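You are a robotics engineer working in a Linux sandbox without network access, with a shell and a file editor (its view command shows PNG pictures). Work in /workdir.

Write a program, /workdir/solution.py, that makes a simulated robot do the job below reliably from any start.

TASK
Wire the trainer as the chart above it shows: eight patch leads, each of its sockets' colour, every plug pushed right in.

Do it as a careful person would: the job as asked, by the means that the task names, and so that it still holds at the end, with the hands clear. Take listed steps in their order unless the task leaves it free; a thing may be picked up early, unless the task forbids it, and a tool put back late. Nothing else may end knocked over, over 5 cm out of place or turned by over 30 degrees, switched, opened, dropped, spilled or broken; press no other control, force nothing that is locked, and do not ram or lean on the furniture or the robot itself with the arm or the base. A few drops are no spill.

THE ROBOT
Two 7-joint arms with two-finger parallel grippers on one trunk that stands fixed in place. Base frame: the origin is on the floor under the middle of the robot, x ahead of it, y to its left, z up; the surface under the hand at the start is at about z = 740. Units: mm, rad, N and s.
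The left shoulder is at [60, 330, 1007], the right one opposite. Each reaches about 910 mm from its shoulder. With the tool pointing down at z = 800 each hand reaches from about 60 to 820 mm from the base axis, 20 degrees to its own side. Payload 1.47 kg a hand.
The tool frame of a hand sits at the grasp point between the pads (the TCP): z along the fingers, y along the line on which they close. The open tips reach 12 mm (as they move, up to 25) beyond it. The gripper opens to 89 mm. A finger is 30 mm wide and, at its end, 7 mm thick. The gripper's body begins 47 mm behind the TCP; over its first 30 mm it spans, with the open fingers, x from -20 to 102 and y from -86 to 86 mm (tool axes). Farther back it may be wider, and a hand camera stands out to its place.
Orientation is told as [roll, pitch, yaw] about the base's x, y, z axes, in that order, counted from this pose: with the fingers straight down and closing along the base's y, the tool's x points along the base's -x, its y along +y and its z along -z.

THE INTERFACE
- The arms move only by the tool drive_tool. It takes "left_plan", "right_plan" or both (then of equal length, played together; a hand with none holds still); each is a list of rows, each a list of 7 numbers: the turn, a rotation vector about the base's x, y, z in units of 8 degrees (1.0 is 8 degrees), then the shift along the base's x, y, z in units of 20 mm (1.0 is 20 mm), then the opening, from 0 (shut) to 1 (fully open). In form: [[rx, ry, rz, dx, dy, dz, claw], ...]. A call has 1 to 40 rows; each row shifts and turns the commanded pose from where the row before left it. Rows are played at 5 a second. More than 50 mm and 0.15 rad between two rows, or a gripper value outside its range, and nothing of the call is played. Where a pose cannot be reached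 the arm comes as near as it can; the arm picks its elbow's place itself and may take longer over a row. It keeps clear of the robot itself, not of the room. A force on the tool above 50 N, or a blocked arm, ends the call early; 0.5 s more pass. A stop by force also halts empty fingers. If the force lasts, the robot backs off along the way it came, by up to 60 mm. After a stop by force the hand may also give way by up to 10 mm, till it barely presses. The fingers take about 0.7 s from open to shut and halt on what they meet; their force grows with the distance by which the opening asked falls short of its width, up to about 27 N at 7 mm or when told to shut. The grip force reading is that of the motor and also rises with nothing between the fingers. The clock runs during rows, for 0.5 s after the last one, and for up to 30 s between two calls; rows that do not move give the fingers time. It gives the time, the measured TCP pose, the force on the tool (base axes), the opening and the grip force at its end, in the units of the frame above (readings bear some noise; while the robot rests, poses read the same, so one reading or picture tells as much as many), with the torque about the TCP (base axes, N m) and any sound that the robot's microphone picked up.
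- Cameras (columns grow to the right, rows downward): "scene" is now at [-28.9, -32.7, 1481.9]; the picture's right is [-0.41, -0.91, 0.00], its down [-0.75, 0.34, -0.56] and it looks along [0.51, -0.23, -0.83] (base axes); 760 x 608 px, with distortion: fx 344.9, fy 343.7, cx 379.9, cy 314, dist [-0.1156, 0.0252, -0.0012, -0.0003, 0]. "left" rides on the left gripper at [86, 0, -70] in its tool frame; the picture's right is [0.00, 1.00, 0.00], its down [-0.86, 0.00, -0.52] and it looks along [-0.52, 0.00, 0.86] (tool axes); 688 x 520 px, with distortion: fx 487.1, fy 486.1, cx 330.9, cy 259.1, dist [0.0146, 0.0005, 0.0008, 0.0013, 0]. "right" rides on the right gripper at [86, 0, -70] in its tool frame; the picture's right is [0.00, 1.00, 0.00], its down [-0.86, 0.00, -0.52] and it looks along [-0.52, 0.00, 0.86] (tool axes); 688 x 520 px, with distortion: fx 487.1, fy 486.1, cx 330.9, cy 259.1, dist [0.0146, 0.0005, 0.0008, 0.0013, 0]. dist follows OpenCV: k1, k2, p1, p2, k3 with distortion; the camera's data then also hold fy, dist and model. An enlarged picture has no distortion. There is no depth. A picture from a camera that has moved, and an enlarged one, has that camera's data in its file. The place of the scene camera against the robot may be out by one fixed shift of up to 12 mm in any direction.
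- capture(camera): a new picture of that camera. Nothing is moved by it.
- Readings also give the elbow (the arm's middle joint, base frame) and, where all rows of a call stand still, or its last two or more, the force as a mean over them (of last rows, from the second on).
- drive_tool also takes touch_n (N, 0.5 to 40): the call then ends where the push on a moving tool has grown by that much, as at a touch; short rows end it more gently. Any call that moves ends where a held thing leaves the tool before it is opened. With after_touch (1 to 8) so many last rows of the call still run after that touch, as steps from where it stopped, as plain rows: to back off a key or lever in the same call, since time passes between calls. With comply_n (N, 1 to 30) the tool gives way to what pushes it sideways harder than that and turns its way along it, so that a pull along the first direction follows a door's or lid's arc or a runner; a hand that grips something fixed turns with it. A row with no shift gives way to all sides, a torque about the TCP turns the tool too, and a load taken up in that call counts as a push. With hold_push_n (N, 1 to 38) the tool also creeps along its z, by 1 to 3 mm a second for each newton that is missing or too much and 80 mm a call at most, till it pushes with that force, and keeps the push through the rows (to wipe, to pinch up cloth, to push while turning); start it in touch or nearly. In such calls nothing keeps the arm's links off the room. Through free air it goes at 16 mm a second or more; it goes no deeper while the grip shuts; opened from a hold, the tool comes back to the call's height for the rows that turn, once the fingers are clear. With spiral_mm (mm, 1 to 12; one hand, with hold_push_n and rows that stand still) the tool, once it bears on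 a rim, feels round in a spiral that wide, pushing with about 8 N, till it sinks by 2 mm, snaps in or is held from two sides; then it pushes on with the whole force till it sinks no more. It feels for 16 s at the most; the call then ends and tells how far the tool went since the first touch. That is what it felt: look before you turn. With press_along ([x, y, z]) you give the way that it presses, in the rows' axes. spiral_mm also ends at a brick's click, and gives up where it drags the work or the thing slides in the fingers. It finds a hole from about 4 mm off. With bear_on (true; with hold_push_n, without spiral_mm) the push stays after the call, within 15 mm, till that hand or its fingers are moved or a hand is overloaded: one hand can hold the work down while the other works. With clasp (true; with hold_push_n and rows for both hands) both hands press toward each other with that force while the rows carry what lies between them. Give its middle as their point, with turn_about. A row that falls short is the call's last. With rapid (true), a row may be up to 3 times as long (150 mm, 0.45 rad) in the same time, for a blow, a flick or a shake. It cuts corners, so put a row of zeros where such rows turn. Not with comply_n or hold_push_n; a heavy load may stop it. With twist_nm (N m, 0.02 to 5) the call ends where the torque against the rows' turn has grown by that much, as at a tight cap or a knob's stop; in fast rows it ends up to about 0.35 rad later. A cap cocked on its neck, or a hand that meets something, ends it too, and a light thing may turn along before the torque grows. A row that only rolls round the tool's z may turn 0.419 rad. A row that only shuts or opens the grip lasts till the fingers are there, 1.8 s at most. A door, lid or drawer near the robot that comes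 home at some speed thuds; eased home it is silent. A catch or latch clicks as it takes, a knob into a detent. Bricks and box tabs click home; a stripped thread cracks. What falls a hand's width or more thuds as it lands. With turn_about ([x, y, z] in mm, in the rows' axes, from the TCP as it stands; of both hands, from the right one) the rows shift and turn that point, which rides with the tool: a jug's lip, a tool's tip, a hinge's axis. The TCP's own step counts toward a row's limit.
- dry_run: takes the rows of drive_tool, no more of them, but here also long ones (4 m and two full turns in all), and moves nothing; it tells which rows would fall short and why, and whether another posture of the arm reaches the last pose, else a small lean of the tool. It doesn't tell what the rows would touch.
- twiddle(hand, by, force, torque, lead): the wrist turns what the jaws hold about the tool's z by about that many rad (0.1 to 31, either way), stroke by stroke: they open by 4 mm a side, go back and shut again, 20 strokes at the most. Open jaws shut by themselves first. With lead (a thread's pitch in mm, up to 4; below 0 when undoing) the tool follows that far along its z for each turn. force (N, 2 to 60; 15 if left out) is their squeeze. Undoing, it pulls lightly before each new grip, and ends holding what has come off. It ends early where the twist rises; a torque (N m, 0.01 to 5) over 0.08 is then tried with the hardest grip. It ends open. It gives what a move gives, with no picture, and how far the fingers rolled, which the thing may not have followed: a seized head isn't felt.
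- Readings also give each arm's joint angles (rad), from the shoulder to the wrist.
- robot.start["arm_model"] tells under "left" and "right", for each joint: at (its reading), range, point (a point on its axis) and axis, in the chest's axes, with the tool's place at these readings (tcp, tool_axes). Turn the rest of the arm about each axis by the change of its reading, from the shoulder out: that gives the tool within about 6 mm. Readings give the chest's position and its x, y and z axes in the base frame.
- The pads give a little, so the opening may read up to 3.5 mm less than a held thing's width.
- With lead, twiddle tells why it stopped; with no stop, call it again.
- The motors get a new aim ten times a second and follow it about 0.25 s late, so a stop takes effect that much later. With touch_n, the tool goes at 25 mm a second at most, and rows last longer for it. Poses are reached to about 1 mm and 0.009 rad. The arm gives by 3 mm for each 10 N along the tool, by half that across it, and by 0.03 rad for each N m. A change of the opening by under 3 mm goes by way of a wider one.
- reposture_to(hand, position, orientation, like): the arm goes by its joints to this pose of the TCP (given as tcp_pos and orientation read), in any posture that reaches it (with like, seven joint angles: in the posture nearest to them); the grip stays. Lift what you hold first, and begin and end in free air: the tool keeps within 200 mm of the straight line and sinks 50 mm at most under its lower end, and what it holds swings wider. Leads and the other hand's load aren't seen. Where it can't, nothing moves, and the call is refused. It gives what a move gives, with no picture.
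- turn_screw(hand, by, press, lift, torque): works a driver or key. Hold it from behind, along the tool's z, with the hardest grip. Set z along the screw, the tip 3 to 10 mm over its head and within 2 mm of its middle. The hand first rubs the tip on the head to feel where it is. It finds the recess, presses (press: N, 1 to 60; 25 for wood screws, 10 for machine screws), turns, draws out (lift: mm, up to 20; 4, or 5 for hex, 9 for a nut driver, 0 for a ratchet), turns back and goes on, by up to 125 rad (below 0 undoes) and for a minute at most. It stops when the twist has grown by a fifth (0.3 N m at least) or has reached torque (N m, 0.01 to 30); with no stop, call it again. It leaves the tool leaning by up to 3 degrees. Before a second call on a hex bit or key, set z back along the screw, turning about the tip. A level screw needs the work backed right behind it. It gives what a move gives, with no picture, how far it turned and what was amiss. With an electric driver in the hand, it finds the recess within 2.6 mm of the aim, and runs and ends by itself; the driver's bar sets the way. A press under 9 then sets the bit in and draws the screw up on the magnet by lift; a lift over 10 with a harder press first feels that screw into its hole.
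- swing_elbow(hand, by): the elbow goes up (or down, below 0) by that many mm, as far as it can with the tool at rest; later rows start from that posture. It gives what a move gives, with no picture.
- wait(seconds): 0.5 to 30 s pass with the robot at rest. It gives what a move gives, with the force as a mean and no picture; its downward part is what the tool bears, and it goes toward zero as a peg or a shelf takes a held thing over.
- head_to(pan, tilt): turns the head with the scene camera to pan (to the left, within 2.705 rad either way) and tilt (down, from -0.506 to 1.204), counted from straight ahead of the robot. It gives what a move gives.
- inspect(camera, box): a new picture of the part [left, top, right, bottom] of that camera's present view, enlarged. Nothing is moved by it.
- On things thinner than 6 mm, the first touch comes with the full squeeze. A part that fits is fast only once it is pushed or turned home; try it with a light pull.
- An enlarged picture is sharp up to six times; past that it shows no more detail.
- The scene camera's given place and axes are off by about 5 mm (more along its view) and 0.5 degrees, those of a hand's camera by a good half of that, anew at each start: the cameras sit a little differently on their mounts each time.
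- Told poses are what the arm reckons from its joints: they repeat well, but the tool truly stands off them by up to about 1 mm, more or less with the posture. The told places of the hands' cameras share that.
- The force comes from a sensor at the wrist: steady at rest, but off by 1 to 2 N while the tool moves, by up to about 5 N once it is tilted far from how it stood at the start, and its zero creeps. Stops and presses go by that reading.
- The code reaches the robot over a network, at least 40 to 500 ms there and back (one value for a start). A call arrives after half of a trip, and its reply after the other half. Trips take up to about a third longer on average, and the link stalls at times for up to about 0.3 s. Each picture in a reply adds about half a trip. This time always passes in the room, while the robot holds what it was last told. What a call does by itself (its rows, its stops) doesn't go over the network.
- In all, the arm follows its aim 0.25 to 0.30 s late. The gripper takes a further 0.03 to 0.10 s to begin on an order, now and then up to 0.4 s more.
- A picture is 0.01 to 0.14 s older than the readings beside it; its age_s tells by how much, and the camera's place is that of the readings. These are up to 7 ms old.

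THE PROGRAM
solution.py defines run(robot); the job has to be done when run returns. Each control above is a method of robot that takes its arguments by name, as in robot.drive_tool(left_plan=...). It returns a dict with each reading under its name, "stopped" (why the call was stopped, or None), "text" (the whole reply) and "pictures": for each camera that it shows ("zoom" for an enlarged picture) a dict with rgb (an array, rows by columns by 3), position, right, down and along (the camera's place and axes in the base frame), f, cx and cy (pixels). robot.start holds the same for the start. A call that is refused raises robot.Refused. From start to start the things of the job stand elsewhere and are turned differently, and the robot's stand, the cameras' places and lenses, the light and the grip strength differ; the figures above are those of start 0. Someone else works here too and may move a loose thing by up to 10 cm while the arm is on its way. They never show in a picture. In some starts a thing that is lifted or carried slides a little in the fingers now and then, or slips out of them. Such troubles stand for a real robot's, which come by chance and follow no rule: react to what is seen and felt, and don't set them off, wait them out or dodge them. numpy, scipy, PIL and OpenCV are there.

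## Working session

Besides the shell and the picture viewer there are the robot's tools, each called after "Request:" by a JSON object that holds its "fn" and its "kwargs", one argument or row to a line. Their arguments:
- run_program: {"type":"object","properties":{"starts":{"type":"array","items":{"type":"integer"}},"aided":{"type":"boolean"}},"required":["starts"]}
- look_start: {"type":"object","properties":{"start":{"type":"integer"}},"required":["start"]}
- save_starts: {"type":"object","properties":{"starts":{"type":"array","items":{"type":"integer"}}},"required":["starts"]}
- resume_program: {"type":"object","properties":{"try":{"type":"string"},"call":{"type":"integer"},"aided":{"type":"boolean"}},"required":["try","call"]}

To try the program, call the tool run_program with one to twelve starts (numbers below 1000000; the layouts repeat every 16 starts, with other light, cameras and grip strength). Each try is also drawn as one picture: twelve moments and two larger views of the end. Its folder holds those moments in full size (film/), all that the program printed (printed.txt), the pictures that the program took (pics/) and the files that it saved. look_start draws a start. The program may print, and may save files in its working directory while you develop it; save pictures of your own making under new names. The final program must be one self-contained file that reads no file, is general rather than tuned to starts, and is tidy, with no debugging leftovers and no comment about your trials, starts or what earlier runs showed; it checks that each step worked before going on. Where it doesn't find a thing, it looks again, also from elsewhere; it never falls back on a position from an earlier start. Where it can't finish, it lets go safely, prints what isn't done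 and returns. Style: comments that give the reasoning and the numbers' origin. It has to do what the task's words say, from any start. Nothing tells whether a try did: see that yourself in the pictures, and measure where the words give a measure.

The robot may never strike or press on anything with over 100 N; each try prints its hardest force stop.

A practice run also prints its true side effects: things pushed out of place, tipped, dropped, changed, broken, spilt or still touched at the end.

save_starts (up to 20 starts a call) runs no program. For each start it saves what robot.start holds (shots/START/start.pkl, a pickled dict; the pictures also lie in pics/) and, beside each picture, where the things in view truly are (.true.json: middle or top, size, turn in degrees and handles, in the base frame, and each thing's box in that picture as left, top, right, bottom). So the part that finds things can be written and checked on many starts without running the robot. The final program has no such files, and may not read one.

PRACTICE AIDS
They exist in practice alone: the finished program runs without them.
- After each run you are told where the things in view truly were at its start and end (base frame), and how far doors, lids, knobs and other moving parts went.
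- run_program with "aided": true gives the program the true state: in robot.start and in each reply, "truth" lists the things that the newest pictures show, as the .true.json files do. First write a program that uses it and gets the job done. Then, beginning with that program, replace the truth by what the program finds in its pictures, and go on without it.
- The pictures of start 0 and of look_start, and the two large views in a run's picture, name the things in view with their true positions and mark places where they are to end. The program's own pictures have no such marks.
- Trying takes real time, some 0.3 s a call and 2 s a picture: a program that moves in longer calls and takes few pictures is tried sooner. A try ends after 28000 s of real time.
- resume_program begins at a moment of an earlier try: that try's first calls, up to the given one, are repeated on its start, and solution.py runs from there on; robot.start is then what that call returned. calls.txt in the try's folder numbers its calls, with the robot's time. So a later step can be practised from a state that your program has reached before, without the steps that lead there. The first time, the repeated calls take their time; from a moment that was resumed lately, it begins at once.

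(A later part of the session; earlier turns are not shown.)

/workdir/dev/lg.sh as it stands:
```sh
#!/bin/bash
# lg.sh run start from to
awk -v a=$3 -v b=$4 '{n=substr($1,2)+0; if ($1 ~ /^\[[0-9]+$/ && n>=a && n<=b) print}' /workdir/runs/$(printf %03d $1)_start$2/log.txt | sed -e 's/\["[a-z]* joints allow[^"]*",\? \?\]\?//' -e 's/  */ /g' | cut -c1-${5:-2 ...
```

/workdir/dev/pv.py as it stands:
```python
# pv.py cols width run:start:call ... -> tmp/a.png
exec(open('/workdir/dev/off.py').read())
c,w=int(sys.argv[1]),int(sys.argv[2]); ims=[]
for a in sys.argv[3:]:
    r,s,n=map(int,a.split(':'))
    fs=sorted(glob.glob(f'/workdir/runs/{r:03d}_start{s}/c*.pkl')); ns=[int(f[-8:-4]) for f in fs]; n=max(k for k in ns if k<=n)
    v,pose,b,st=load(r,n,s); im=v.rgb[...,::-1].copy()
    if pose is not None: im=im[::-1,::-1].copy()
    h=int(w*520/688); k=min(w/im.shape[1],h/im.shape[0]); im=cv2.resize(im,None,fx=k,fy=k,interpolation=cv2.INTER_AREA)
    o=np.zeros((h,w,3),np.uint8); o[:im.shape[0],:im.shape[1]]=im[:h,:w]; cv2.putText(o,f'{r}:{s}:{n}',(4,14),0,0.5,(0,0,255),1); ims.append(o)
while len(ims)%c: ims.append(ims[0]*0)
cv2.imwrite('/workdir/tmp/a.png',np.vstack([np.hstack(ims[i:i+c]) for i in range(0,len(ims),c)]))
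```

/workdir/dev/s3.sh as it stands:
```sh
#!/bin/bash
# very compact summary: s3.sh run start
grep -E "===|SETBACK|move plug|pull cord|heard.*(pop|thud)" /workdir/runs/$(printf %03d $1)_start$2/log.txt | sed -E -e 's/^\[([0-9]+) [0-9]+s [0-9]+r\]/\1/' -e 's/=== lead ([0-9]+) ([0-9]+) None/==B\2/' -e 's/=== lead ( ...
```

```bash
cd /workdir && dev/lg.sh 20 49 705 800 190 | grep -v -E "way in|shot|survey|doubts|w 88|w 2[56]\.[0-9] q.*stops so far: 1, the hardest at 59 N'\]$" | sed -e "s/\[\?'stops so far.*//" | head -70
```

```text
[705 1207s 2013r] === lead 7 12 12
[709 1211s 2018r] free plug 12 [-171.06 -213.47 6.5 ] [-0.62 -0.78 0. ] expected [-171.05 -213.74 6.5 ] [-0.65 -0.76 0. ]
[709 1211s 2018r] free plug 14 [-154.9 -128.45 6.5 ] [ 0.08 -1. 0. ] expected [-167.62 -325.43 6.5 ] [-0.13 -0.99 0. ]
[709 1211s 2019r] berth green [-171.06 -213.47 6.5 ] [-0.62 -0.78 0. ] to [-180. -208. 6.5] [-0. -1. 0.] (90, 0, 19.0, 26.0) 0.9040937431068583
[709 1211s 2019r] take right green [-171.06 -213.47 6.5 ] [-0.62 -0.78 0. ] Grip(slant=90, twist=0, behind=19.0, opening=26.0) (0.0, 0.0) 0.9040937431068583
[711 1216s 2026r] close look [([-1.1, 2.0], np.float64(0.81))]
[714 1221s 2033r] drive_tool right 1.6s 2.1r [ 345.2 -186.8 765.1] F [-0.2 0.8 0.6] w 25.5 q [-1.23 1.54 1.58 2.65 -1.54 1.55 0.52] stopped in row 5 (right hand): TOUCH 
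[714 1223s 2033r] touch [ 0.3 -0.3 0.14]
[715 1223s 2036r] at hand 0.1 0.0 -0 score 0.96
[716 1223s 2038r] drive_tool right 1.7s 2.2r [ 345.2 -186.8 765.2] F [-0.3 0.8 0.2] w 11.9 q [-1.23 1.54 1.58 2.65 -1.54 1.55 0.52] 
[716 1225s 2038r] closed 19.0 11.9
[717 1225s 2040r] drive_tool right 1.1s 2.4r [ 344.2 -186.6 790. ] F [ 0.1 0.7 -0.1] w 11.9 q [-1.23 1.52 1.67 2.65 -1.46 1.57 0.52] 
[718 1226s 2054r] drive_tool right 5.6s 13.4r [ 325.1 -166.6 785. ] F [-0.4 0.4 0.4] w 11.9 q [-0.64 1.27 1.57 2.39 -1.28 1.87 0.17] 
[719 1231s 2059r] drive_tool right 2.1s 5.0r [ 325.4 -166.7 769.8] F [ 0.3 -0.1 1.6] w 11.9 q [-0.62 1.29 1.53 2.39 -1.32 1.86 0.17] stopped in row 7 (right hand): TOUCH 
[719 1233s 2059r] change grip [ 0.2 -0.34 0.69]
[720 1233s 2062r] drive_tool right 1.5s 3.6r [ 325.5 -166.5 770.2] F [0.4 0.4 0.6] w 13.9 q [-0.62 1.29 1.53 2.39 -1.31 1.86 0.17] 
[721 1235s 2065r] drive_tool right 1.1s 2.6r [ 325.5 -166.3 769.5] F [0.1 0.7 0.8] w 13.9 q [-0.62 1.29 1.53 2.39 -1.32 1.85 0.17] stopped in row 2 (right hand): TOUCH 
[721 1236s 2065r] touch [0.3 0.06 0.39]
[722 1236s 2067r] at hand -2.8 -0.2 -10 score 0.75
[723 1236s 2070r] drive_tool right 1.4s 3.2r [ 325.5 -166.3 769.6] F [0. 0.5 0.9] w 12.2 q [-0.62 1.29 1.53 2.39 -1.32 1.85 0.17] 
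[723 1237s 2070r] closed 14.2 12.2
[724 1237s 2073r] drive_tool right 1.1s 3.0r [ 325.3 -166.6 794. ] F [ 0.1 0.5 -0.1] w 12.2 q [-0.64 1.26 1.6 2.39 -1.25 1.88 0.16] 
[725 1238s 2087r] drive_tool right 5.8s 14.4r [ 324.8 -179.8 919.1] F [0.3 0.2 0. ] w 11.9 q [-0.73 1.17 1.93 2.31 -1. 2.07 0.08] 
[725 1244s 2087r] swivel 0.3 0.0 [-0.73 1.17 1.93 2.31 -1. 2.07 0.08] [-1.16 1.36 1.89 2.03 -0.81 1.45 -1.84]
[726 1244s 2096r] reposture_to right 3.0s 8.9r [ 483.1 -172.7 979.9] F [0. 0.6 0.1] w 12.2 q [-1.17 1.33 1.88 2.03 -0.79 1.43 -1.85] 
[727 1247s 2100r] drive_tool right 1.6s 3.4r [ 526.2 -172.6 946.2] F [0. 0.2 0. ] w 12.2 q [-1.07 1.34 1.77 1.91 -0.84 1.4 -1.92] 
[728 1249s 2102r] rings [4, 7, 14] bench [ 0.83 0.21 -1.49] hole [0.04 0.15 0.04]
[729 1249s 2104r] drive_tool right 1.2s 2.3r [ 532.3 -161.7 950.5] F [0. 0.4 0.2] w 12.2 q [-1.03 1.32 1.76 1.88 -0.84 1.4 -1.91] 
[730 1250s 2106r] rings [4, 7, 14] bench [ 0.64 -0.42 -1.48] hole [0.1 0.17 0.1 ]
[731 1250s 2109r] drive_tool right 1.5s 3.0r [ 521.6 -183.8 940.5] F [0.1 0.6 0.2] w 12.2 q [-1.11 1.34 1.76 1.94 -0.84 1.4 -1.94] 
[732 1252s 2111r] rings [4, 7, 14] bench [ 0.59 0.43 -1.71] hole [0.08 0.16 0.08]
[733 1252s 2122r] drive_tool right 3.8s 10.9r [ 483.1 -172.4 979.6] F [0.1 0.2 0.6] w 12.2 q [-1.17 1.32 1.87 2.03 -0.78 1.42 -1.85] 
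[733 1255s 2122r] SETBACK the green plug sits badly in the fingers
[733 1255s 2122r] swivel 5.3 3.5 [-1.17 1.32 1.87 2.03 -0.78 1.42 -1.85] [-0.31 1.54 1.73 2.05 -1.57 1.18 -2.95]
[734 1255s 2130r] reposture_to right 2.3s 8.3r [355.3 164.8 899.5] F [0.4 0. 0.1] w 12.2 q [-0.32 1.46 1.69 2.05 -1.52 1.12 -2.95] 
[735 1258s 2150r] drive_tool right 5.3s 20.7r [356.6 163.1 784.4] F [ 2.3 -2.8 2.6] w 12.2 q [-0.32 1.57 1.46 2.06 -1.74 0.96 -2.92] 
[736 1263s 2155r] drive_tool right 1.6s 4.8r [358.4 163.6 777.1] F [-0.1 0.6 0.5] w 0.0 q [-0.32 1.59 1.45 2.05 -1.76 0.96 -2.93] stopped in row 5 (right hand): TOUCH 
[739 1267s 2162r] === lead 7 12 12
[746 1288s 2181r] free plug 12 [-87.52 187.85 6.5 ] [-0.04 1. 0. ] expected [-150. 181. 6.5] [0. 1. 0.]
[746 1288s 2181r] free plug 14 [-158.82 -129.07 6.5 ] [ 0.01 -1. 0. ] expected [-167.62 -325.43 6.5 ] [-0.13 -0.99 0. ]
[746 1288s 2182r] berth green [-87.52 187.85 6.5 ] [-0.04 1. 0. ] to [-150. 181. 6.5] [0. 1. 0.] (90, 0, 19.0, 26.0) 0.28780251112245847
[746 1288s 2182r] take left green [-87.52 187.85 6.5 ] [-0.04 1. 0. ] Grip(slant=90, twist=0, behind=19.0, opening=26.0) (0.0, 0.0) 0.28780251112245847
[748 1293s 2187r] close look [([1.6, 3.8], np.float64(0.72))]
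[750 1295s 2190r] drive_tool left 3.2s 2.2r [419. 182.4 787. ] F [-0.7 -0.6 0.9] w 25.5 q [-1.11 0.93 1.49 2.44 -1.18 1.04 -0.38] stopped in row 13 (left hand): TOUCH 
[750 1298s 2190r] SETBACK the fingers came down on something
[753 1301s 2194r] === lead 7 12 12
[757 1308s 2201r] free plug 12 [-87.3 188.05 6.5 ] [-0.02 1. 0. ] expected [-87.52 187.85 6.5 ] [-0.04 1. 0. ]
[757 1308s 2202r] berth green [-87.3 188.05 6.5 ] [-0.02 1. 0. ] to [-150. 181. 6.5] [0. 1. 0.] (75, 0, 19.0, 26.0) 0.2793324064518204
[757 1308s 2202r] take left green [-87.3 188.05 6.5 ] [-0.02 1. 0. ] Grip(slant=75, twist=0, behind=19.0, opening=26.0) (0.0, 0.0) 0.2793324064518204
[759 1312s 2207r] close look [([1.6, 5.1], np.float64(0.66))]
[761 1314s 2211r] drive_tool left 3.4s 2.7r [419.1 177.2 787.3] F [-0.2 -0.8 0.8] w 26.5 q [-0.86 0.94 1.47 2.33 -1.21 1.34 -0.24] stopped in row 14 (left hand): TOUCH 
[761 1317s 2211r] SETBACK the fingers came down on something
[764 1321s 2216r] === lead 7 12 12
[768 1327s 2222r] free plug 12 [-87.48 187.9 6.5 ] [-0.02 1. 0. ] expected [-87.3 188.05 6.5 ] [-0.02 1. 0. ]
[768 1327s 2223r] berth green [-87.48 187.9 6.5 ] [-0.02 1. 0. ] to [-216. -172.37 6.5 ] [-0.5 -0.87 0. ] (90, -18, 19.0, 36.8) 5.674202040755751
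[768 1327s 2223r] take left green [-87.48 187.9 6.5 ] [-0.02 1. 0. ] Grip(slant=90, twist=-18, behind=19.0, opening=36.8) (0.0, 0.0) 5.674202040755751
[769 1327s 2226r] drive_tool left 3.1s 4.6r [422.3 127.4 986.5] F [ 0.2 -1.1 0.3] w 36.4 q [-0.82 0.9 1.72 1.82 -0.56 1.72 -2.09] 
[770 1330s 2228r] reposture_to left 2.5s 1.7r [418.3 178.6 860.6] F [-0.3 -0.9 0.3] w 36.4 q [-1.2 0.98 1.75 2.4 -1.04 1.24 -0.7 ] 
[771 1332s 2229r] close look [([1.1, 3.8], np.float64(0.71))]
[772 1332s 2230r] drive_tool left 1.4s 1.2r [418.9 182.6 839.8] F [ 0. -0.5 0.1] w 36.4 q [-1.19 0.98 1.68 2.42 -1.08 1.2 -0.7 ] 
[773 1334s 2232r] drive_tool left 2.9s 2.0r [419.8 182.3 795.9] F [-0.2 -1.2 0.8] w 36.4 q [-1.12 0.98 1.53 2.44 -1.18 1.11 -0.66] stopped in row 11 (left hand): TOUCH 
[773 1337s 2232r] SETBACK the fingers came down on something
[774 1337s 2233r] drive_tool left 2.0s 1.5r [419.4 182.4 860.6] F [-0.2 -1. 0.5] w 36.4 q [-1.22 0.95 1.74 2.41 -1.02 1.23 -0.72] 
[775 1339s 2235r] drive_tool left 1.5s 1.4r [419.1 181.9 910.6] F [-0.1 -1.1 0.1] w 36.4 q [-1.26 0.95 1.88 2.35 -0.92 1.33 -0.76] 
[776 1340s 2236r] === lead 7 12 12
[777 1340s 2238r] reposture_to left 2.6s 1.8r [421.9 127. 986.9] F [ 0.1 -1.7 0.3] w 36.4 q [-0.76 1.13 1.84 1.8 -0.73 1.85 -1.94] 
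[780 1346s 2243r] free plug 12 [-87.56 187.72 6.5 ] [-0.01 1. 0. ] expected [-87.48 187.9 6.5 ] [-0.02 1. 0. ]
[780 1346s 2247r] berth green [-87.56 187.72 6.5 ] [-0.01 1. 0. ] to [-186. -202.37 6.5 ] [-0.5 -0.87 0. ] (90, 18, 19.0, 36.8) 5.668063669978199
[780 1346s 2247r] take left green [-87.56 187.72 6.5 ] [-0.01 1. 0. ] Grip(slant=90, twist=18, behind=19.0, opening=36.8) (0.0, 0.0) 5.668063669978199
[781 1346s 2252r] drive_tool left 5.9s 10.0r [422.1 127.4 986.7] F [ 0.2 -1. 0.3] w 36.7 q [-0.76 1.13 1.84 1.8 -0.73 1.85 -1.94] 
```

```bash
cd /workdir && python dev/pv.py 3 560 20:49:708 20:49:711 20:49:715 20:49:728 20:49:742 20:49:748
```

```text
(no output)
```

View /workdir/tmp/a.png

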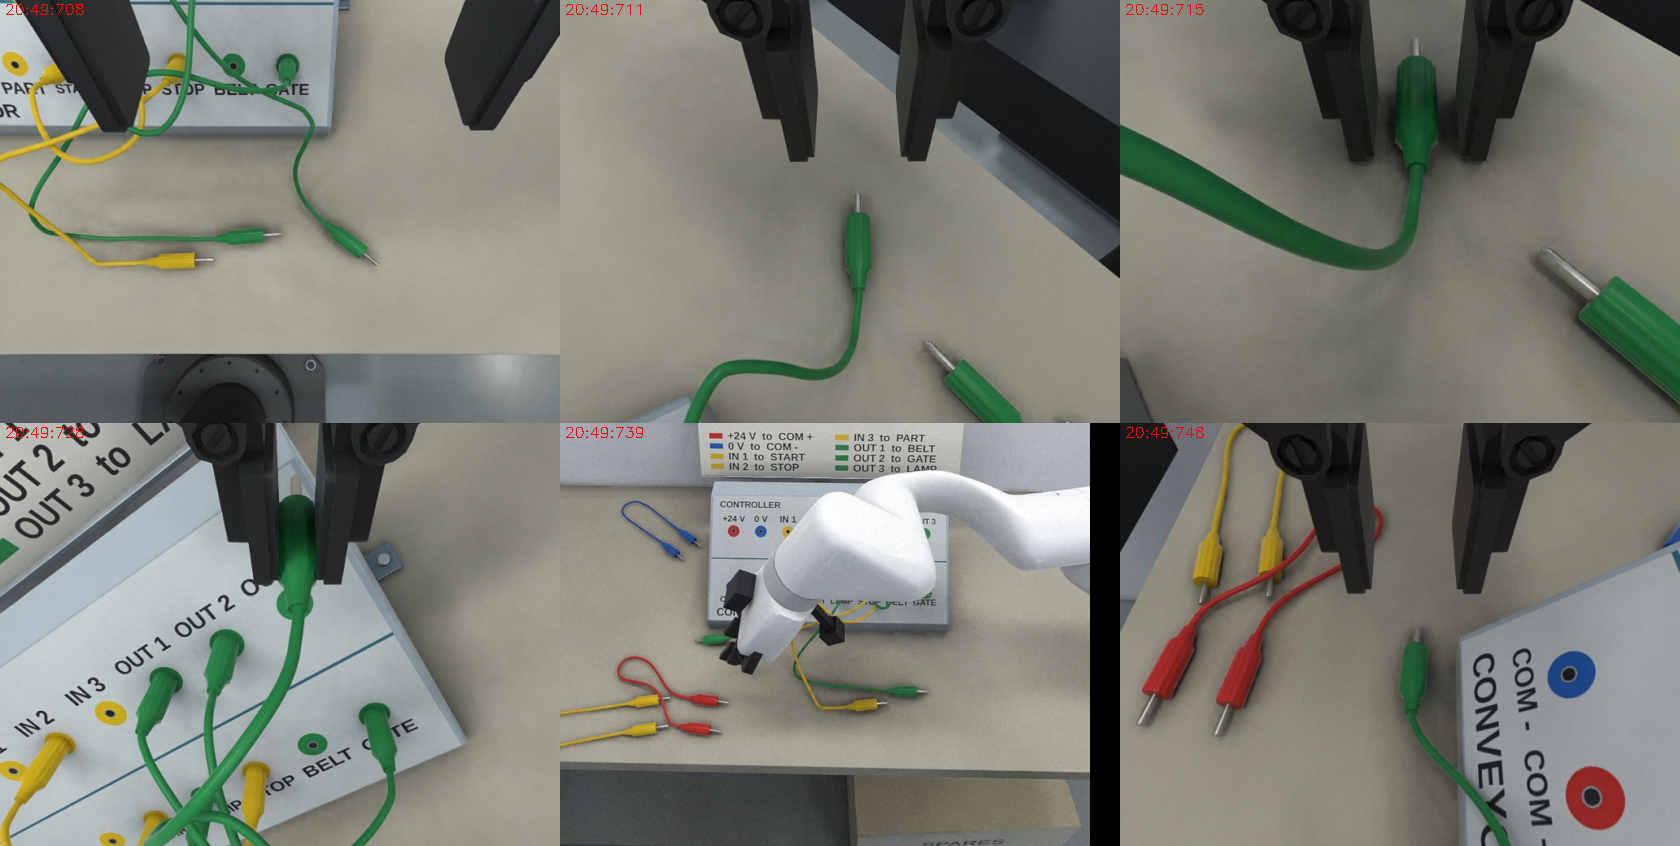

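```bash
cd /workdir && dev/s3.sh 20 50 110; echo; dev/s3.sh 20 53 110; echo; dev/s3.sh 20 51 110
```

```text
 B11@15 B12@52 B13@94 T3@128 B14@162 T5@201 {239 !! the green plug slipped out of the fingers} T5@243 {267 pull cord green [-188 -141 1]} {276 !! not taken} T5@279 {283 move plug green [-152 -163 6 ]} {295 !! not taken} T5@296 {331 !! the left hand fell short of its pose} T5@337 {361 pull cord green [-165 -79 1]} {361 !! no way to the green plug} T5@362 {384 pull cord green [-165 -78 1]} {394 !! not taken} T5@395 {400 move plug green [-180 -200 6 ]} {413 !! not taken} T5@414 {436 pull cord green [-163 -150 1]} {445 !! not taken} T5@448 {465 !! STOP the held thing left the tool; the commanded pose is now the measured one} T5@469 {530 !! the pin didn't go into socket 5} T5@536 {568 !! the left hand fell short of its pose} T5@574 {602 !! the fingers didn't close on the green lead alone} B15@605 {629 move plug green [ 89 -238 6 ]} {642 !! a lead had to be moved first} B15@643 T6@694 T7@731 {754 pull cord green [-196 14 1]} {764 !! not taken} T7@767 {791 pull cord green [-215 -28 1]} {801 !! not taken} T7@802 {806 move plug green [-182 68 6 ]} {818 !! not taken} T7@819 {847 !! the green plug keeps sliding from between the fingers} T7@850 {861 !! the fingers came down on something} T7@864 {868 move plug green [-152 105 6 ]} {886 !! not taken} T7@887 {918 !! the green plug sits badly in the fingers} T7@924 {930 move plug green [-187 -161 6 ]} {945 !! not taken} T7@946 {974 !! the fingers didn't close on the green lead alone} T7@977 {981 move plug green [-147 111 6 ]} {997 !! not taken} T7@998 B10@1058 T4@1100 T2@1127 B9@1155 B8@1188 T1@1218 {1222 move plug blue [-188 311 6 ]} {1235 !! not taken} T1@1236 T0@1266

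 B11@15 B12@53 B13@93 T3@124 {149 !! the yellow plug didn't snap into socket 3} T3@156 {224 !! the pin didn't go into socket 3} T3@231 {263 !! the yellow plug didn't snap into socket 3} T3@269 {273 move plug yellow [-142 -226 6 ]} {286 !! not taken} T3@287 B14@326 T5@360 B15@389 {394 move plug green [ 78 -280 6 ]} {406 !! a lead had to be moved first} B15@407 T6@437 T7@465 B10@494 T4@529 T2@559 {586 !! STOP touch} T2@587 {630 !! the fingers didn't close on the yellow lead alone} T2@633 {655 POP} {669 THUD} T2@676 {696 !! not taken} T2@697 {705 !! not taken} T2@706 {714 !! not taken} T2@715 {723 !! not taken} T2@724 {732 !! not taken} T2@733 {741 !! not taken} T2@742 {750 !! not taken} T2@751 {759 !! not taken} T2@760 {768 !! not taken} T2@769 {777 !! not taken} B9@778 B8@817 T1@849 T0@880

 B11@25 B12@60 B13@100 {113 !! STOP the held thing left the tool; the commanded pose is now the measured one} B13@115 T3@147 B14@183 T5@232 B15@287 {291 move plug green [ 59 -224 6 ]} {303 !! a lead had to be moved first} B15@304 T6@337 {369 !! the fingers came down on something} T6@372 T7@400 B10@436 T4@467 {471 move plug yellow [-184 234 6 ]} {484 !! not taken} T4@485 {490 move plug yellow [-218 232 6 ]} {504 !! not taken} T4@505 {510 move plug yellow [-163 237 6 ]} {523 !! not taken} T4@524 {542 THUD} {543 !! the fingers didn't close on the yellow lead alone} T4@546 {550 move plug yellow [-181 230 6 ]} {561 !! not taken} T4@562 T2@590 {611 !! STOP touch} T2@612 B9@654 B8@690 {694 move plug blue [ 41 277 6 ]} {707 !! a lead had to be moved first} B8@708 T1@737 {741 move plug blue [-162 317 6 ]} {754 !! not taken} T1@755 T0@790
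```

```bash
cd /workdir && dev/lg.sh 20 50 195 300 170 | grep -v -E "way in|shot|doubts|w 88|1\.[0-9]s [0-9.]*r.* w 2[56]\.[0-9] q" | sed -e "s/ q \[.*\]//" | head -90
```

```text
[195 413s 659r] drive_tool left 1.2s 2.1r [417.4 314.3 837.7] F [-11.2 1.1 10.1] w 12.0
[195 414s 659r] stage True [20.94 1.27 -1.09] [16.58 -0.32 0.04] F [-15.34 -0.41 1.3 ]
[196 414s 661r] drive_tool left 1.0s 1.8r [417.1 314.4 837.7] F [-1.2 0.7 2.6] w 12.0 
[196 416s 661r] push True [16.58 -0.04 0.1 ] F [-2.97 1.02 0.19]
[197 416s 663r] drive_tool left 1.2s 1.6r [417.1 314.4 836.9] F [ 0.3 -0.1 0. ] w 16.8 
[198 417s 664r] drive_tool left 1.6s 1.3r [425.7 333.8 887.1] F [ 0.2 -0.1 -0.1] w 16.8 
[200 418s 667r] drive_tool left 2.0s 1.3r [423.4 348.4 979.8] F [ 0.2 -0.1 -0.1] w 25.9 
[201 420s 668r] === lead 5 14 14
[202 420s 670r] reposture_to left 2.1s 1.7r [ 542.6 427.7 1119.8] F [ 0.2 0. -0.4] w 25.9 
[203 422s 673r] reposture_to left 2.4s 2.5r [ 302.6 830. 1087.6] F [ 0.5 -0.2 0.2] w 25.9 
[204 425s 676r] reposture_to right 2.4s 3.8r [318.6 170.8 991.6] F [-0.3 -0.5 0.1] w 25.6 
[207 431s 682r] survey [-130. -240.] g(-161,-282) 0.91 c0/0 g(-201,-187) 0.88 c0/0
[207 431s 682r] free plug 12 [-201.83 -187.6 6.5 ] [-0.27 -0.96 0. ] expected [-201.76 -187.29 6.5 ] [-0.26 -0.96 0. ]
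[207 431s 682r] free plug 14 [-161.58 -282.7 6.5 ] [-0. -1. 0.] expected [-165. -307. 6.5] [ 0. -1. 0.]
[207 431s 687r] berth green [-161.58 -282.7 6.5 ] [-0. -1. 0.] to [-160.87 -320.57 6.5 ] [-0.26 -0.97 0. ] (90, 0, 19.0, 26.0) 3.416033462110654
[208 431s 693r] reposture_to right 7.6s 12.0r [ 303.3 -150.5 1088.1] F [-0.2 -0.2 -0.3] w 26.4 
[208 438s 693r] take left green [-161.58 -282.7 6.5 ] [-0. -1. 0.] Grip(slant=90, twist=0, behind=19.0, opening=26.0) (0.0, 0.0) 3.416033462110654
[209 438s 696r] reposture_to left 2.4s 2.5r [ 474. 613.4 1035.5] F [0.2 0.1 0.1] w 25.9 
[210 441s 698r] reposture_to left 2.1s 2.3r [ 464. 227.1 1055.1] F [0.2 0.2 0.2] w 25.9 
[211 443s 700r] reposture_to left 2.0s 2.1r [291.2 146.6 858.9] F [ 0.2 -0.3 0.3] w 25.9 
[212 445s 702r] close look [([1.0, 1.7], np.float64(0.79))]
[214 446s 707r] drive_tool left 3.6s 3.9r [292.6 147.5 770.8] F [ 0.3 -0.1 0.2] w 25.9 
[215 452s 710r] touch [-0.18 -0.2 1.91]
[216 452s 711r] at hand 0.0 0.0 0 score 0.97
[217 452s 714r] drive_tool left 1.8s 2.5r [292.5 147.6 765.3] F [ 0.3 -0.2 0.5] w 12.0 
[217 453s 714r] closed 19.0 12.0
[218 453s 716r] drive_tool left 1.2s 2.4r [293. 148.3 788. ] F [ 0.1 -0.1 0. ] w 12.0 
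[219 455s 731r] drive_tool left 6.0s 14.6r [300.6 120.6 783.4] F [ 0.4 -0.1 0.4] w 12.0 
[220 461s 736r] drive_tool left 2.0s 5.1r [300.9 120. 770.3] F [0.5 0.2 1.4] w 12.0 stopped in row 6 (left hand): TOUCH 
[220 463s 736r] change grip [0.39 0.28 2.76]
[221 463s 739r] drive_tool left 1.5s 3.2r [300.9 120. 770.4] F [0.2 0. 0.5] w 14.1 
[222 464s 741r] drive_tool left 1.2s 2.1r [301. 120.1 770. ] F [ 0.2 -0.3 0.5] w 14.1 stopped in row 2 (left hand): TOUCH 
[222 465s 741r] touch [0.49 0.38 2.46]
[223 465s 743r] at hand -3.0 1.0 12 score 0.79
[224 465s 746r] drive_tool left 2.2s 3.0r [301. 120.1 770. ] F [ 0.3 -0.3 0.4] w 12.0 
[224 468s 746r] closed 13.9 12.0
[225 468s 749r] drive_tool left 1.2s 3.4r [300.4 119.9 792.5] F [ 0.3 -0.3 0.2] w 12.0 
[226 469s 770r] drive_tool left 7.9s 20.3r [293.4 239.9 917.5] F [ 0.2 -0.4 0.1] w 12.0 
[226 477s 770r] swivel 2.5 0.0 [-0.5 -0.7 0.39 2.77 0.72 1.38 0.82] [ 1.08 0.75 -1.82 2.03 0.87 1.9 2.53]
[226 477s 772r] refused it found no way there; nothing moved
[227 477s 780r] reposture_to left 2.9s 9.8r [361.6 270.2 931. ] F [ 0.1 -0.2 0. ] w 12.0 
[227 480s 780r] swivel 2.2 0.0 [ 0.2 0.03 -0.63 2.4 0.8 1.65 1.67] [ 1.08 0.75 -1.82 2.03 0.87 1.9 2.53]
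[227 480s 781r] refused it found no way there; nothing moved
[228 480s 785r] reposture_to left 1.9s 5.6r [389. 343.6 899.3] F [ 0.3 -0.3 0. ] w 12.0 
[228 481s 785r] swivel 1.8 0.0 [ 0.65 0.4 -1.23 2.21 0.84 1.78 2.1 ] [ 1.08 0.75 -1.82 2.03 0.87 1.9 2.53]
[229 481s 791r] reposture_to left 1.8s 5.9r [431.3 382.6 978.5] F [ 0.1 -0.5 0.1] w 12.5 
[230 483s 795r] drive_tool left 1.6s 3.9r [474.1 382.9 945.3] F [ 0. -0.5 0. ] w 12.0 
[231 485s 798r] gripped front -0.1 (84) rear -3.9 (0.085) aside -0.0
[231 485s 798r] rings [2, 4, 5, 6, 7, 15] bench [ 1.72 -0.59 2.16] hole [-0.01 0.07 -0.01]
[232 485s 802r] drive_tool left 2.1s 3.9r [465.2 361. 910.6] F [ 0.5 -0.3 0.2] w 12.0 
[233 487s 807r] drive_tool left 2.3s 5.4r [471.3 361.3 905.2] F [ 0.2 -0.4 0.3] w 12.0 stopped in row 8 (left hand): TOUCH 
[233 489s 807r] probe (0, 0) from [-8.89 0.2 0.01] to [-0.73 0.82 0.1 ] F [-0.07 0.08 -0.53]
[234 489s 809r] drive_tool left 1.0s 1.7r [468.6 360.9 907.5] F [ 0.2 -0.3 0.1] w 12.0 
[235 490s 811r] drive_tool left 1.0s 2.2r [469.5 361.2 908.6] F [ 0.3 -0.4 0.2] w 12.0 
[236 491s 816r] drive_tool left 2.7s 5.2r [477.6 361.7 900.1] F [-0.4 -0.5 0.3] w 12.0 stopped in row 8 (left hand): TOUCH 
[236 494s 816r] probe (1.8, 0) from [-4.41 1.71 -0.68] to [ 7.11 1.41 -0.15] F [-0.5 -0.33 -0.38]
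[237 494s 819r] drive_tool left 1.4s 2.5r [478.1 362.1 900.1] F [ 0.2 -0.3 0.3] w 17.3 
[238 495s 820r] drive_tool left 1.2s 1.2r [474.9 362. 903.6] F [ 0.3 -0.3 0.2] w 17.3 
[239 496s 822r] drive_tool left 1.2s 2.0r [475.4 362.6 904.3] F [0.8 1.3 2.4] w 0.0 
[239 498s 822r] SETBACK the green plug slipped out of the fingers
[240 498s 825r] drive_tool left 1.2s 2.9r [474.5 361.8 903.2] F [ 0.2 -0.3 0.3] w 16.8 
[241 499s 827r] drive_tool left 2.0s 2.5r [487.8 388.9 960. ] F [ 0.2 -0.2 0.3] w 16.8 
[242 501s 829r] drive_tool left 1.6s 1.5r [ 488.1 389.5 1009.2] F [ 0.5 -0.4 0.3] w 16.8 
[243 502s 832r] === lead 5 14 14
[244 502s 835r] reposture_to left 2.9s 3.0r [ 302.3 830. 1088.5] F [ 0.1 -0.3 0.1] w 16.8 
[245 505s 839r] reposture_to right 3.0s 3.5r [321.5 161.2 991.3] F [-0.3 0. -0.3] w 26.4 
[248 511s 847r] drive_tool right 2.0s 3.9r [321.5 161.2 991.3] F [-0.2 -0.1 -0.5] w 25.6 
[248 513s 848r] survey [-127. -249.] g(-201,-187) 0.85 c0/0
[248 513s 848r] free plug 12 [-201.58 -187.26 6.5 ] [-0.26 -0.96 0. ] expected [-201.83 -187.6 6.5 ] [-0.27 -0.96 0. ]
[253 519s 856r] survey [-127. -249.] g(88,-238) 0.93 c0/0 g(-201,-186) 0.91 c0/0 g(119,-215) 0.93 c0/0
[253 519s 856r] free plug 12 [-201.46 -186.82 6.5 ] [-0.27 -0.96 0. ] expected [-201.58 -187.26 6.5 ] [-0.26 -0.96 0. ]
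[253 519s 856r] free plug 14 [ 89. -238.49 6.5 ] [-0.6 0.8 0. ] expected [-160.87 -320.57 6.5 ] [-0.26 -0.97 0. ]
[254 519s 859r] reposture_to right 3.1s 3.2r [ 303.8 -148.9 1088.3] F [-0.2 0.2 -0.2] w 25.6 
[255 522s 862r] reposture_to left 2.9s 2.8r [ 313.8 397.8 1102.5] F [ 0.4 -0.5 0.3] w 16.8 
[258 529s 869r] survey [-110. -15.] r(-89,245) 0.93 c0/0 r(-127,248) 0.93 c0/0 y(-202,225) 0.97 c0/0 g(-204,-188) 0.97 c0/0
[258 529s 869r] free plug 12 [-204.2 -188.25 6.5 ] [-0.26 -0.97 0. ] expected [-201.46 -186.82 6.5 ] [-0.27 -0.96 0. ]
[259 529s 873r] reposture_to left 4.1s 4.7r [ 302.5 829.3 1088.3] F [ 0.2 -0.5 0.1] w 25.6 
[260 533s 878r] reposture_to right 3.1s 4.9r [ 222.4 214.4 1090. ] F [-0.1 0.2 -0.2] w 25.6 
[263 539s 883r] survey [-110. -195.] g(-202,-187) 0.95 c0/0 g(118,-216) 0.91 c0/0 g(88,-238) 0.90 c0/0
[263 539s 883r] free plug 12 [-202.44 -187.95 6.5 ] [-0.26 -0.96 0. ] expected [-204.2 -188.25 6.5 ] [-0.26 -0.97 0. ]
[263 539s 883r] free plug 14 [ 118.22 -216.1 6.5 ] [-0.6 0.8 0. ] expected [-160.87 -320.57 6.5 ] [-0.26 -0.97 0. ]
[264 539s 886r] reposture_to right 2.6s 3.6r [ 239.5 217.1 1052.6] F [ 0.2 0.3 -0.4] w 26.4 
[267 545s 893r] survey [-110. -105.] y(-201,226) 0.71 c0/0 y(-10,229) 0.65 c0/0 g(90,-239) 0.91 c0/0 g(-201,-188) 0.88 c0/0 g(128,-226) 0.44 c0/0
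[267 545s 894r] pull cord green [-188. -141. 1.5] to [-150. -177. 6.5] [ 0. -1. 0.] (75, 0, np.int64(-12), 26.0) 2.3992087940032922
[267 545s 894r] take right green [-188. -141. 1.5] [-0.17 0.98 0. ] Grip(slant=75, twist=0, behind=np.int64(-12), opening=26.0) (0.0, 0.0) 2.3992087940032922
[268 545s 899r] reposture_to right 3.9s 6.2r [ 301.5 199.2 1106.3] F [-0.2 0.7 0. ] w 25.6 
[269 549s 904r] reposture_to right 6.1s 5.9r [267.4 253.6 859.7] F [0. 0.1 0. ] w 25.6 
[271 556s 910r] drive_tool right 3.6s 4.2r [264. 273.4 774.1] F [0. 0.4 0.1] w 25.6 
[272 562s 912r] touch [ 0.64 -0.38 1.88]
[273 562s 916r] drive_tool right 1.2s 3.2r [264.7 273.8 768.2] F [ 0.1 0.4 -0.1] w 2.4 
```

```bash
cd /workdir && python dev/pv.py 4 430 20:50:231 20:50:247 20:50:252 20:50:262 20:50:282 20:50:299 20:50:340 20:50:398 20:50:417 20:50:451 20:50:472 20:50:577
```

```text
(no output)
```

View /workdir/tmp/a.png

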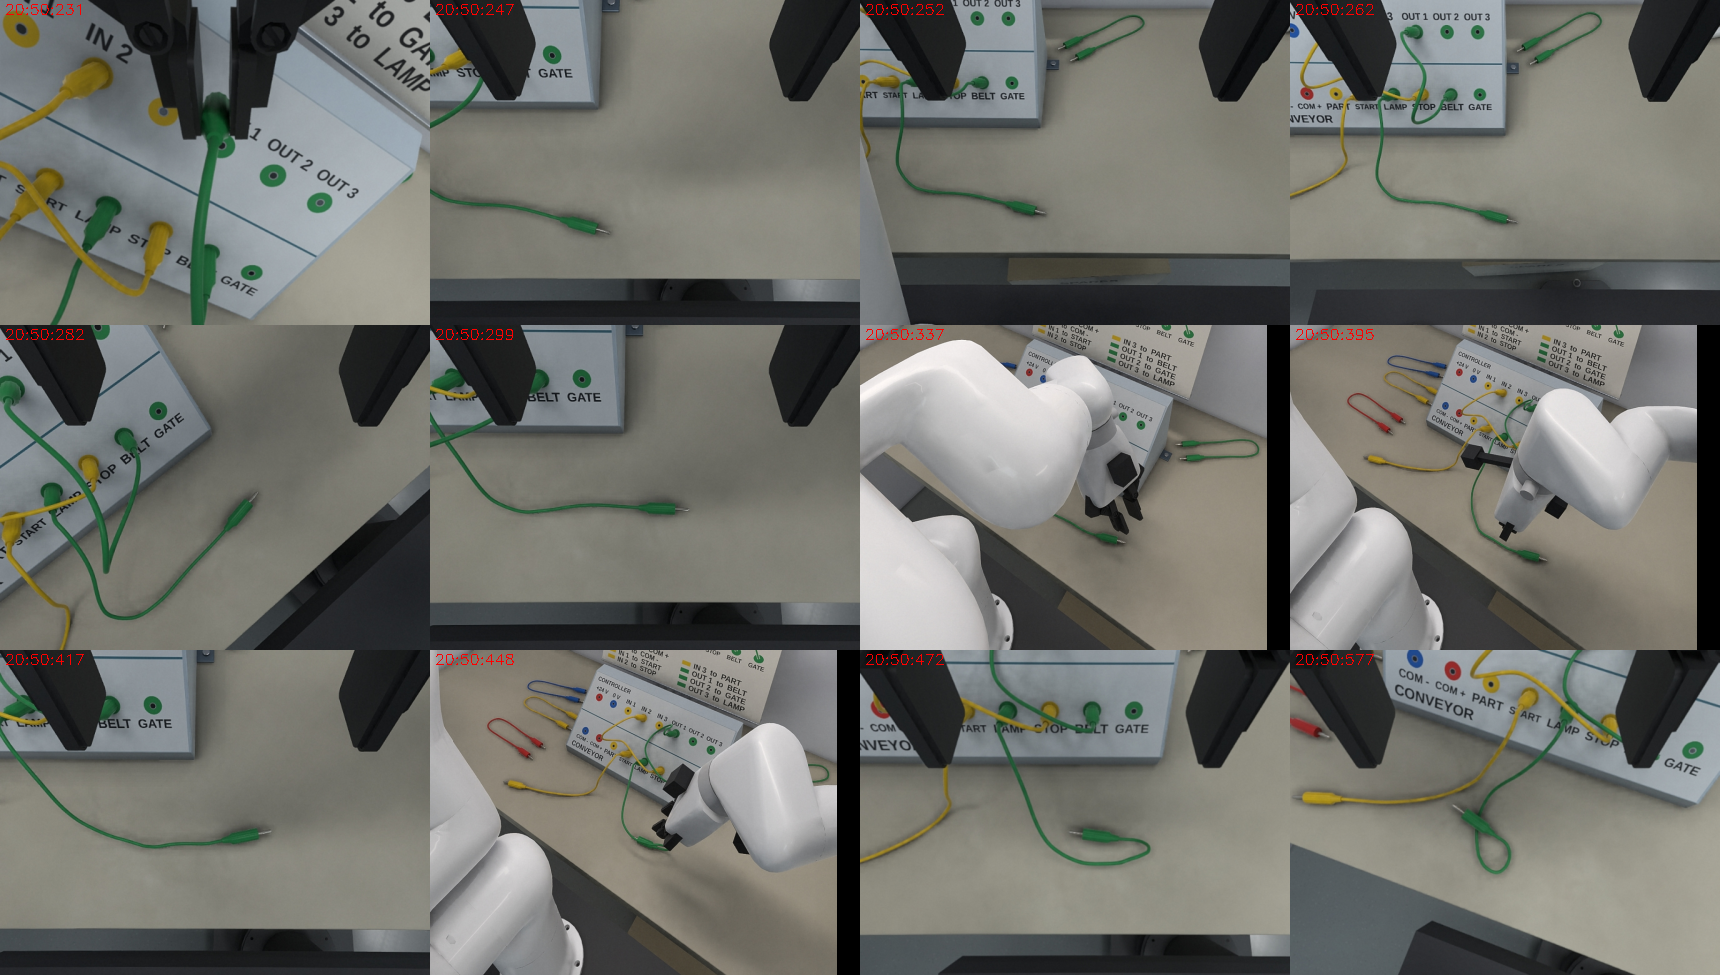

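```bash
cd /workdir && dev/lg.sh 20 53 128 156 170 | grep -v -E "way in|shot|doubts|w 88|1\.[0-9]s [0-9.]*r.* w 2[56]\.[0-9] q" | sed -e "s/ q \[.*\]//" | tail -32; echo ...; dev/lg.sh 20 53 559 680 170 | grep -v -E "way in|shot|doubts|w 88|1\.[0-9]s [0-9.]*r.* w 2[56]\.[0-9] q|reposture" | sed -e "s/ q \[.*\]//" | grep -v -E "drive_tool.*w [0-9.]* $" | head -80
```

```text
[135 265s 457r] at hand 1.8 0.3 -4 score 0.78
[136 265s 459r] drive_tool right 1.4s 1.8r [ 382.7 -215.4 769.2] F [ 0. -0.1 0.5] w 12.7 
[136 266s 459r] closed 19.0 12.7
[137 266s 461r] drive_tool right 1.0s 1.9r [ 382.3 -215.3 793.2] F [ 0.5 0.1 -0.1] w 12.7 
[138 267s 480r] drive_tool right 9.2s 18.9r [369.8 -43.4 918.4] F [ 0.4 -0.3 -0.1] w 12.7 
[138 276s 480r] swivel 0.3 0.0 [ 1.33 0.09 -0.36 2.11 -0.44 1.25 -0.85] [ 0.58 0.22 -0.03 1.82 0.6 1.06 -2.52]
[139 276s 487r] reposture_to right 2.9s 6.6r [482.4 47. 978.3] F [-0.1 -0.5 -0.7] w 12.7 
[140 279s 490r] drive_tool right 1.4s 3.1r [522.4 46.2 949.6] F [-0.1 -0.3 -0.7] w 12.7 
[141 281s 491r] gripped front -1.8 (83) rear 4.0 (0.071) aside -0.0
[141 281s 491r] rings [0, 1, 2, 3, 4, 5, 9, 10] bench [ 1.56 -2.29 0.13] hole [-0. 0.23 -0. ]
[142 281s 495r] drive_tool right 1.7s 4.4r [506.3 68.7 914.9] F [-0.1 -0.2 -0.2] w 12.7 
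[143 282s 502r] drive_tool right 2.8s 6.3r [519.3 69. 900.3] F [-0.1 -0.4 -0.1] w 12.7 
[143 285s 502r] probe (0, 0) from [-9.74 0.8 0.66] to [ 9.74 -0.41 0.19] F [ 0. 0.1 -0.41]
[144 285s 504r] drive_tool right 1.0s 2.7r [522.3 69.6 897.3] F [-1.6 1.8 0.1] w 12.7 
[144 286s 504r] stage False [13.74 0.33 -0.15] [13.9 -0.93 0.75] F [-1.63 -1.56 1.49]
[145 286s 506r] drive_tool right 1.0s 1.9r [523.7 69.5 895.6] F [-3.7 1. 1.9] w 12.7 
[145 287s 506r] stage False [17.74 1.07 -0.75] [16.04 -1.19 0.66] F [-4.38 -1.3 0.7 ]
[146 287s 508r] drive_tool right 1.0s 1.9r [526.7 69.4 893. ] F [-4.1 2.2 1.2] w 12.7 
[146 288s 508r] stage False [21.74 2.02 -1.27] [19.94 -1.03 0.74] F [-4.17 -2.61 1.29]
[147 288s 510r] drive_tool right 1.0s 2.0r [528. 69.5 891.7] F [-7.4 1.2 4.5] w 12.7 
[147 289s 510r] stage False [25.74 2.85 -1.86] [21.73 -1.19 0.85] F [-8.84 -2.06 0.45]
[148 289s 511r] drive_tool right 1.0s 1.3r [527.8 69.7 891.7] F [-2.3 1.1 0.2] w 12.7 
[148 290s 511r] push False [21.75 -1.05 0.8 ] F [-2.19 -1.53 0.67]
[149 290s 517r] drive_tool right 2.8s 5.8r [483.8 44.1 978.4] F [-0.2 -0.6 -0.3] w 12.7 
[149 293s 517r] SETBACK the yellow plug didn't snap into socket 3
[149 293s 517r] swivel 11.2 1.6 [ 0.54 0.22 0.01 1.82 0.59 1.06 -2.52] [ 2.65 -1.04 -1.53 2.34 -1.31 0.73 -2.83]
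[150 293s 522r] reposture_to right 2.2s 4.8r [ 440.5 -2.8 1112. ] F [ 0.2 -0.2 -0.8] w 12.7 
[150 295s 522r] swivel 5.6 1.6 [ 1.56 -0.39 -0.73 2.08 -0.33 0.89 -2.69] [ 2.65 -1.04 -1.53 2.34 -1.31 0.73 -2.83]
[151 295s 526r] reposture_to right 2.8s 4.6r [280.7 123.8 898.7] F [ 0.1 -0.4 -0.4] w 12.7 
[152 298s 537r] drive_tool right 5.2s 10.1r [279.9 124.1 783.8] F [ 0.1 -0.2 -0.1] w 12.7 
[153 303s 540r] drive_tool right 1.7s 3.9r [280.3 124. 769.4] F [ 0.2 -0.4 0.5] w 12.7 stopped in row 5 (right hand): TOUCH 
[156 308s 548r] === lead 3 13 13
...
[559 996s 1990r] === lead 2 11 11
[563 1001s 1998r] survey [-144. -73.] r(-167,117) 0.85 c0/0 r(-136,141) 0.72 c0/0 y(-185,-111) 0.90 c0/0
[563 1001s 1998r] free plug 11 [-185. -111.77 6.5 ] [-0.07 -1. 0. ] expected [-186.25 -120.12 6.5 ] [-0.28 -0.96 0. ]
[563 1001s 2000r] berth yellow [-185. -111.77 6.5 ] [-0.07 -1. 0. ] to [-216. -145.37 6.5 ] [-0.5 -0.87 0. ] (90, 0, 19.0, 26.0) 5.762717843530628
[563 1001s 2000r] take left yellow [-185. -111.77 6.5 ] [-0.07 -1. 0. ] Grip(slant=90, twist=0, behind=19.0, opening=26.0) (0.0, 0.0) 5.762717843530628
[568 1012s 2012r] close look [([1.0, -0.1], np.float64(0.81))]
[571 1018s 2025r] touch [0.58 0.1 0.88]
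[572 1018s 2027r] at hand 0.0 0.0 -6 score 0.94
[573 1019s 2030r] closed 19.0 12.0
[576 1026s 2057r] drive_tool left 2.0s 7.9r [304.4 -56.9 769.1] F [-0.7 -0.7 0.6] w 12.0 stopped in row 7 (left hand): TOUCH 
[576 1028s 2057r] change grip [-0. -0.28 0.83]
[578 1029s 2064r] drive_tool left 1.1s 3.1r [304.6 -56.8 769.1] F [ 0. -0.5 0. ] w 14.0 stopped in row 2 (left hand): TOUCH 
[578 1030s 2064r] touch [ 0.2 -0.18 0.83]
[579 1030s 2066r] at hand -2.3 1.0 12 score 0.84
[580 1032s 2069r] closed 19.0 12.7
[582 1033s 2097r] drive_tool left 6.8s 24.8r [292.5 27.7 908.9] F [ 1.6 -2.1 -3.3] w 12.5 stopped in row 7 (left hand): TOUCH 
[584 1046s 2128r] drive_tool left 2.1s 7.3r [303.1 -56.9 769.5] F [-0.6 -0.6 -0.6] w 12.5 stopped in row 7 (left hand): TOUCH 
[586 1051s 2135r] SETBACK the left hand was stopped: stopped in row 7 (left hand): the force on the tool changed by as much as was asked; the commanded pose now lies on t
[587 1051s 2137r] === lead 2 11 11
[592 1059s 2156r] survey [-164. -90.] r(-167,117) 0.74 c43/0 y(-144,-39) 0.95 c0/0
[592 1059s 2156r] free plug 11 [-144.43 -39.81 6.5 ] [ 0.08 -1. 0. ] expected [-216. -145.37 6.5 ] [-0.5 -0.87 0. ]
[596 1064s 2162r] survey [-164. -90.] r(-167,116) 0.95 c0/0 r(-138,143) 0.93 c0/0 y(-145,-40) 0.93 c0/0
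[596 1064s 2162r] free plug 11 [-145.17 -40.16 6.5 ] [-0.05 -1. 0. ] expected [-216. -145.37 6.5 ] [-0.5 -0.87 0. ]
[600 1069s 2167r] survey [-110. 111.] r(-167,117) 0.94 c0/0 r(-138,143) 0.95 c0/0 y(-144,-40) 0.95 c0/0 y(-69,-10) 0.47 c62/0 g(-69,-180) 0.51 c97/0 b(126,229) 0.97 c0/0
[600 1069s 2167r] free plug 11 [-144.27 -40.76 6.5 ] [ 0.15 -0.99 0. ] expected [-216. -145.37 6.5 ] [-0.5 -0.87 0. ]
[600 1069s 2168r] berth yellow [-144.27 -40.76 6.5 ] [ 0.15 -0.99 0. ] to [-150. 238. 6.5] [0. 1. 0.] (90, 0, 19.0, 26.0) 1.2243994518170198
[600 1069s 2168r] take left yellow [-144.27 -40.76 6.5 ] [ 0.15 -0.99 0. ] Grip(slant=90, twist=0, behind=19.0, opening=26.0) (0.0, 0.0) 1.2243994518170198
[602 1077s 2179r] close look [([0.4, 0.3], np.float64(0.61))]
[605 1084s 2196r] touch [ 0.53 -0.17 0.68]
[606 1084s 2197r] at hand 22.0 3.8 -13 score 0.83
[606 1084s 2197r] follow 22.0 3.5 -13
[608 1087s 2211r] touch [0.06 0.42 0.88]
[609 1087s 2213r] at hand 14.6 7.0 -0 score 0.92
[609 1087s 2213r] follow 14.6 7.0 -0
[611 1090s 2225r] touch [ 0.35 -0.06 0.58]
[612 1090s 2227r] at hand 3.9 0.5 3 score 0.94
[612 1090s 2227r] follow 3.9 0.6 3
[614 1092s 2236r] touch [0.24 0.45 0.58]
[615 1092s 2238r] at hand -1.8 0.9 6 score 0.89
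[616 1094s 2241r] closed 19.0 12.0
[619 1109s 2288r] drive_tool left 2.0s 5.0r [355.5 267.6 770.2] F [ 0.2 -0.5 1.9] w 12.0 stopped in row 7 (left hand): TOUCH 
[619 1111s 2288r] change grip [ 0.68 -0.35 1.93]
[621 1112s 2293r] drive_tool left 1.0s 1.9r [355.8 266.7 770.1] F [ 0.4 -0.9 0.7] w 14.4 stopped in row 2 (left hand): TOUCH 
[621 1113s 2293r] touch [ 0.98 -1.25 1.83]
[622 1113s 2295r] at hand -6.4 0.9 12 score 0.74
[622 1113s 2295r] follow -8.4 1.1 12
[624 1114s 2300r] drive_tool left 1.2s 2.3r [355.2 261.2 770.9] F [ 0.3 -0.6 0.3] w 14.0 stopped in row 3 (left hand): TOUCH 
[624 1116s 2300r] touch [ 0.26 -0.41 2.63]
[625 1116s 2301r] at hand -8.4 0.8 5 score 0.58
[625 1116s 2301r] follow -10.4 0.9 5
[627 1117s 2306r] drive_tool left 1.3s 2.6r [355.6 252.5 769.2] F [ 0.4 -0.6 0.1] w 13.6 stopped in row 4 (left hand): TOUCH 
[627 1118s 2306r] touch [ 0.7 -0.67 0.93]
[628 1118s 2308r] at hand -2.0 1.9 6 score 0.74
[630 1121s 2315r] SETBACK the fingers didn't close on the yellow lead alone
[633 1124s 2320r] === lead 2 11 11
[637 1130s 2328r] survey [-120. 166.] r(-166,117) 0.90 c0/0 r(-138,143) 0.90 c20/0 y(-160,230) 0.91 c0/0 y(-70,-24) 0.49 c19/0
[637 1130s 2328r] free plug 11 [-160.07 230.56 6.5 ] [-0.44 0.9 0. ] expected [-150. 238. 6.5] [0. 1. 0.]
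[637 1130s 2328r] take left yellow [-160.07 230.56 6.5 ] [-0.44 0.9 0. ] Grip(slant=60.0, twist=0, behind=19.0, opening=26.0) (0.0, 0.0) 0.08570342361002237
[639 1134s 2334r] close look []
[641 1137s 2338r] close look [([-0.4, 0.4], np.float64(0.76))]
[644 1144s 2351r] touch [0.21 0.36 0.73]
[645 1144s 2352r] at hand -9.9 1.8 -7 score 0.74
[645 1144s 2352r] follow -11.9 1.6 -7
[647 1146s 2358r] touch [0.3 0.36 0.83]
[648 1146s 2360r] at hand 7.2 -1.7 -4 score 0.77
[648 1146s 2360r] follow 5.2 -1.7 -4
[650 1149s 2365r] touch [0.24 0.42 0.93]
[651 1149s 2366r] at hand 1.1 1.0 -0 score 0.77
[652 1150s 2368r] closed 19.0 12.0
[654 1158s 2389r] swivel 0.1 0.0 [ 1.37 -0.15 -0.73 2.3 -0.32 1.45 -0.33] [ 1.79 -0.49 -1.47 2.09 0.04 1.1 -2.47]
[657 1162s 2405r] gripped front -1.5 (20) rear 2.1 (0.042) aside -0.0
[657 1162s 2405r] rings [0, 1, 2, 8, 9] bench [-0.39 -2.31 0.91] hole [-0.03 0.03 -0.03]
[659 1167s 2417r] probe (0, 0) from [-9.38 -0.44 -0.35] to [ 9.26 -1.52 -0.04] F [-2.33 -3.29 -0.01]
[660 1168s 2419r] stage False [13.26 1.21 0.03] [11.02 -1.52 -0.39] F [-8.49 -1.97 1.63]
[661 1168s 2422r] drive_tool left 1.0s 2.6r [523.8 134.3 897.6] F [-7.7 -1.1 3.5] w 12.0
[661 1169s 2422r] stage True [17.26 2.43 0.34] [15.21 -0.34 -0.37] F [-7.99 -2.57 0.59]
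[662 1170s 2424r] stage True [21.26 2.7 0.64] [16.48 -0.06 -0.34] F [-15.27 -1.22 1.5 ]
[663 1171s 2427r] push True [16.58 0.25 -0.29] F [-3.54 0.23 0.09]
[672 1179s 2447r] sockets 2:0.99 3:1.00 4:1.00 5:0.99 6:0.99 7:0.99 10:1.00 11:0.00 12:0.89 13:1.00 14:1.00 15:1.00
[676 1185s 2453r] sockets 11:0.04
```

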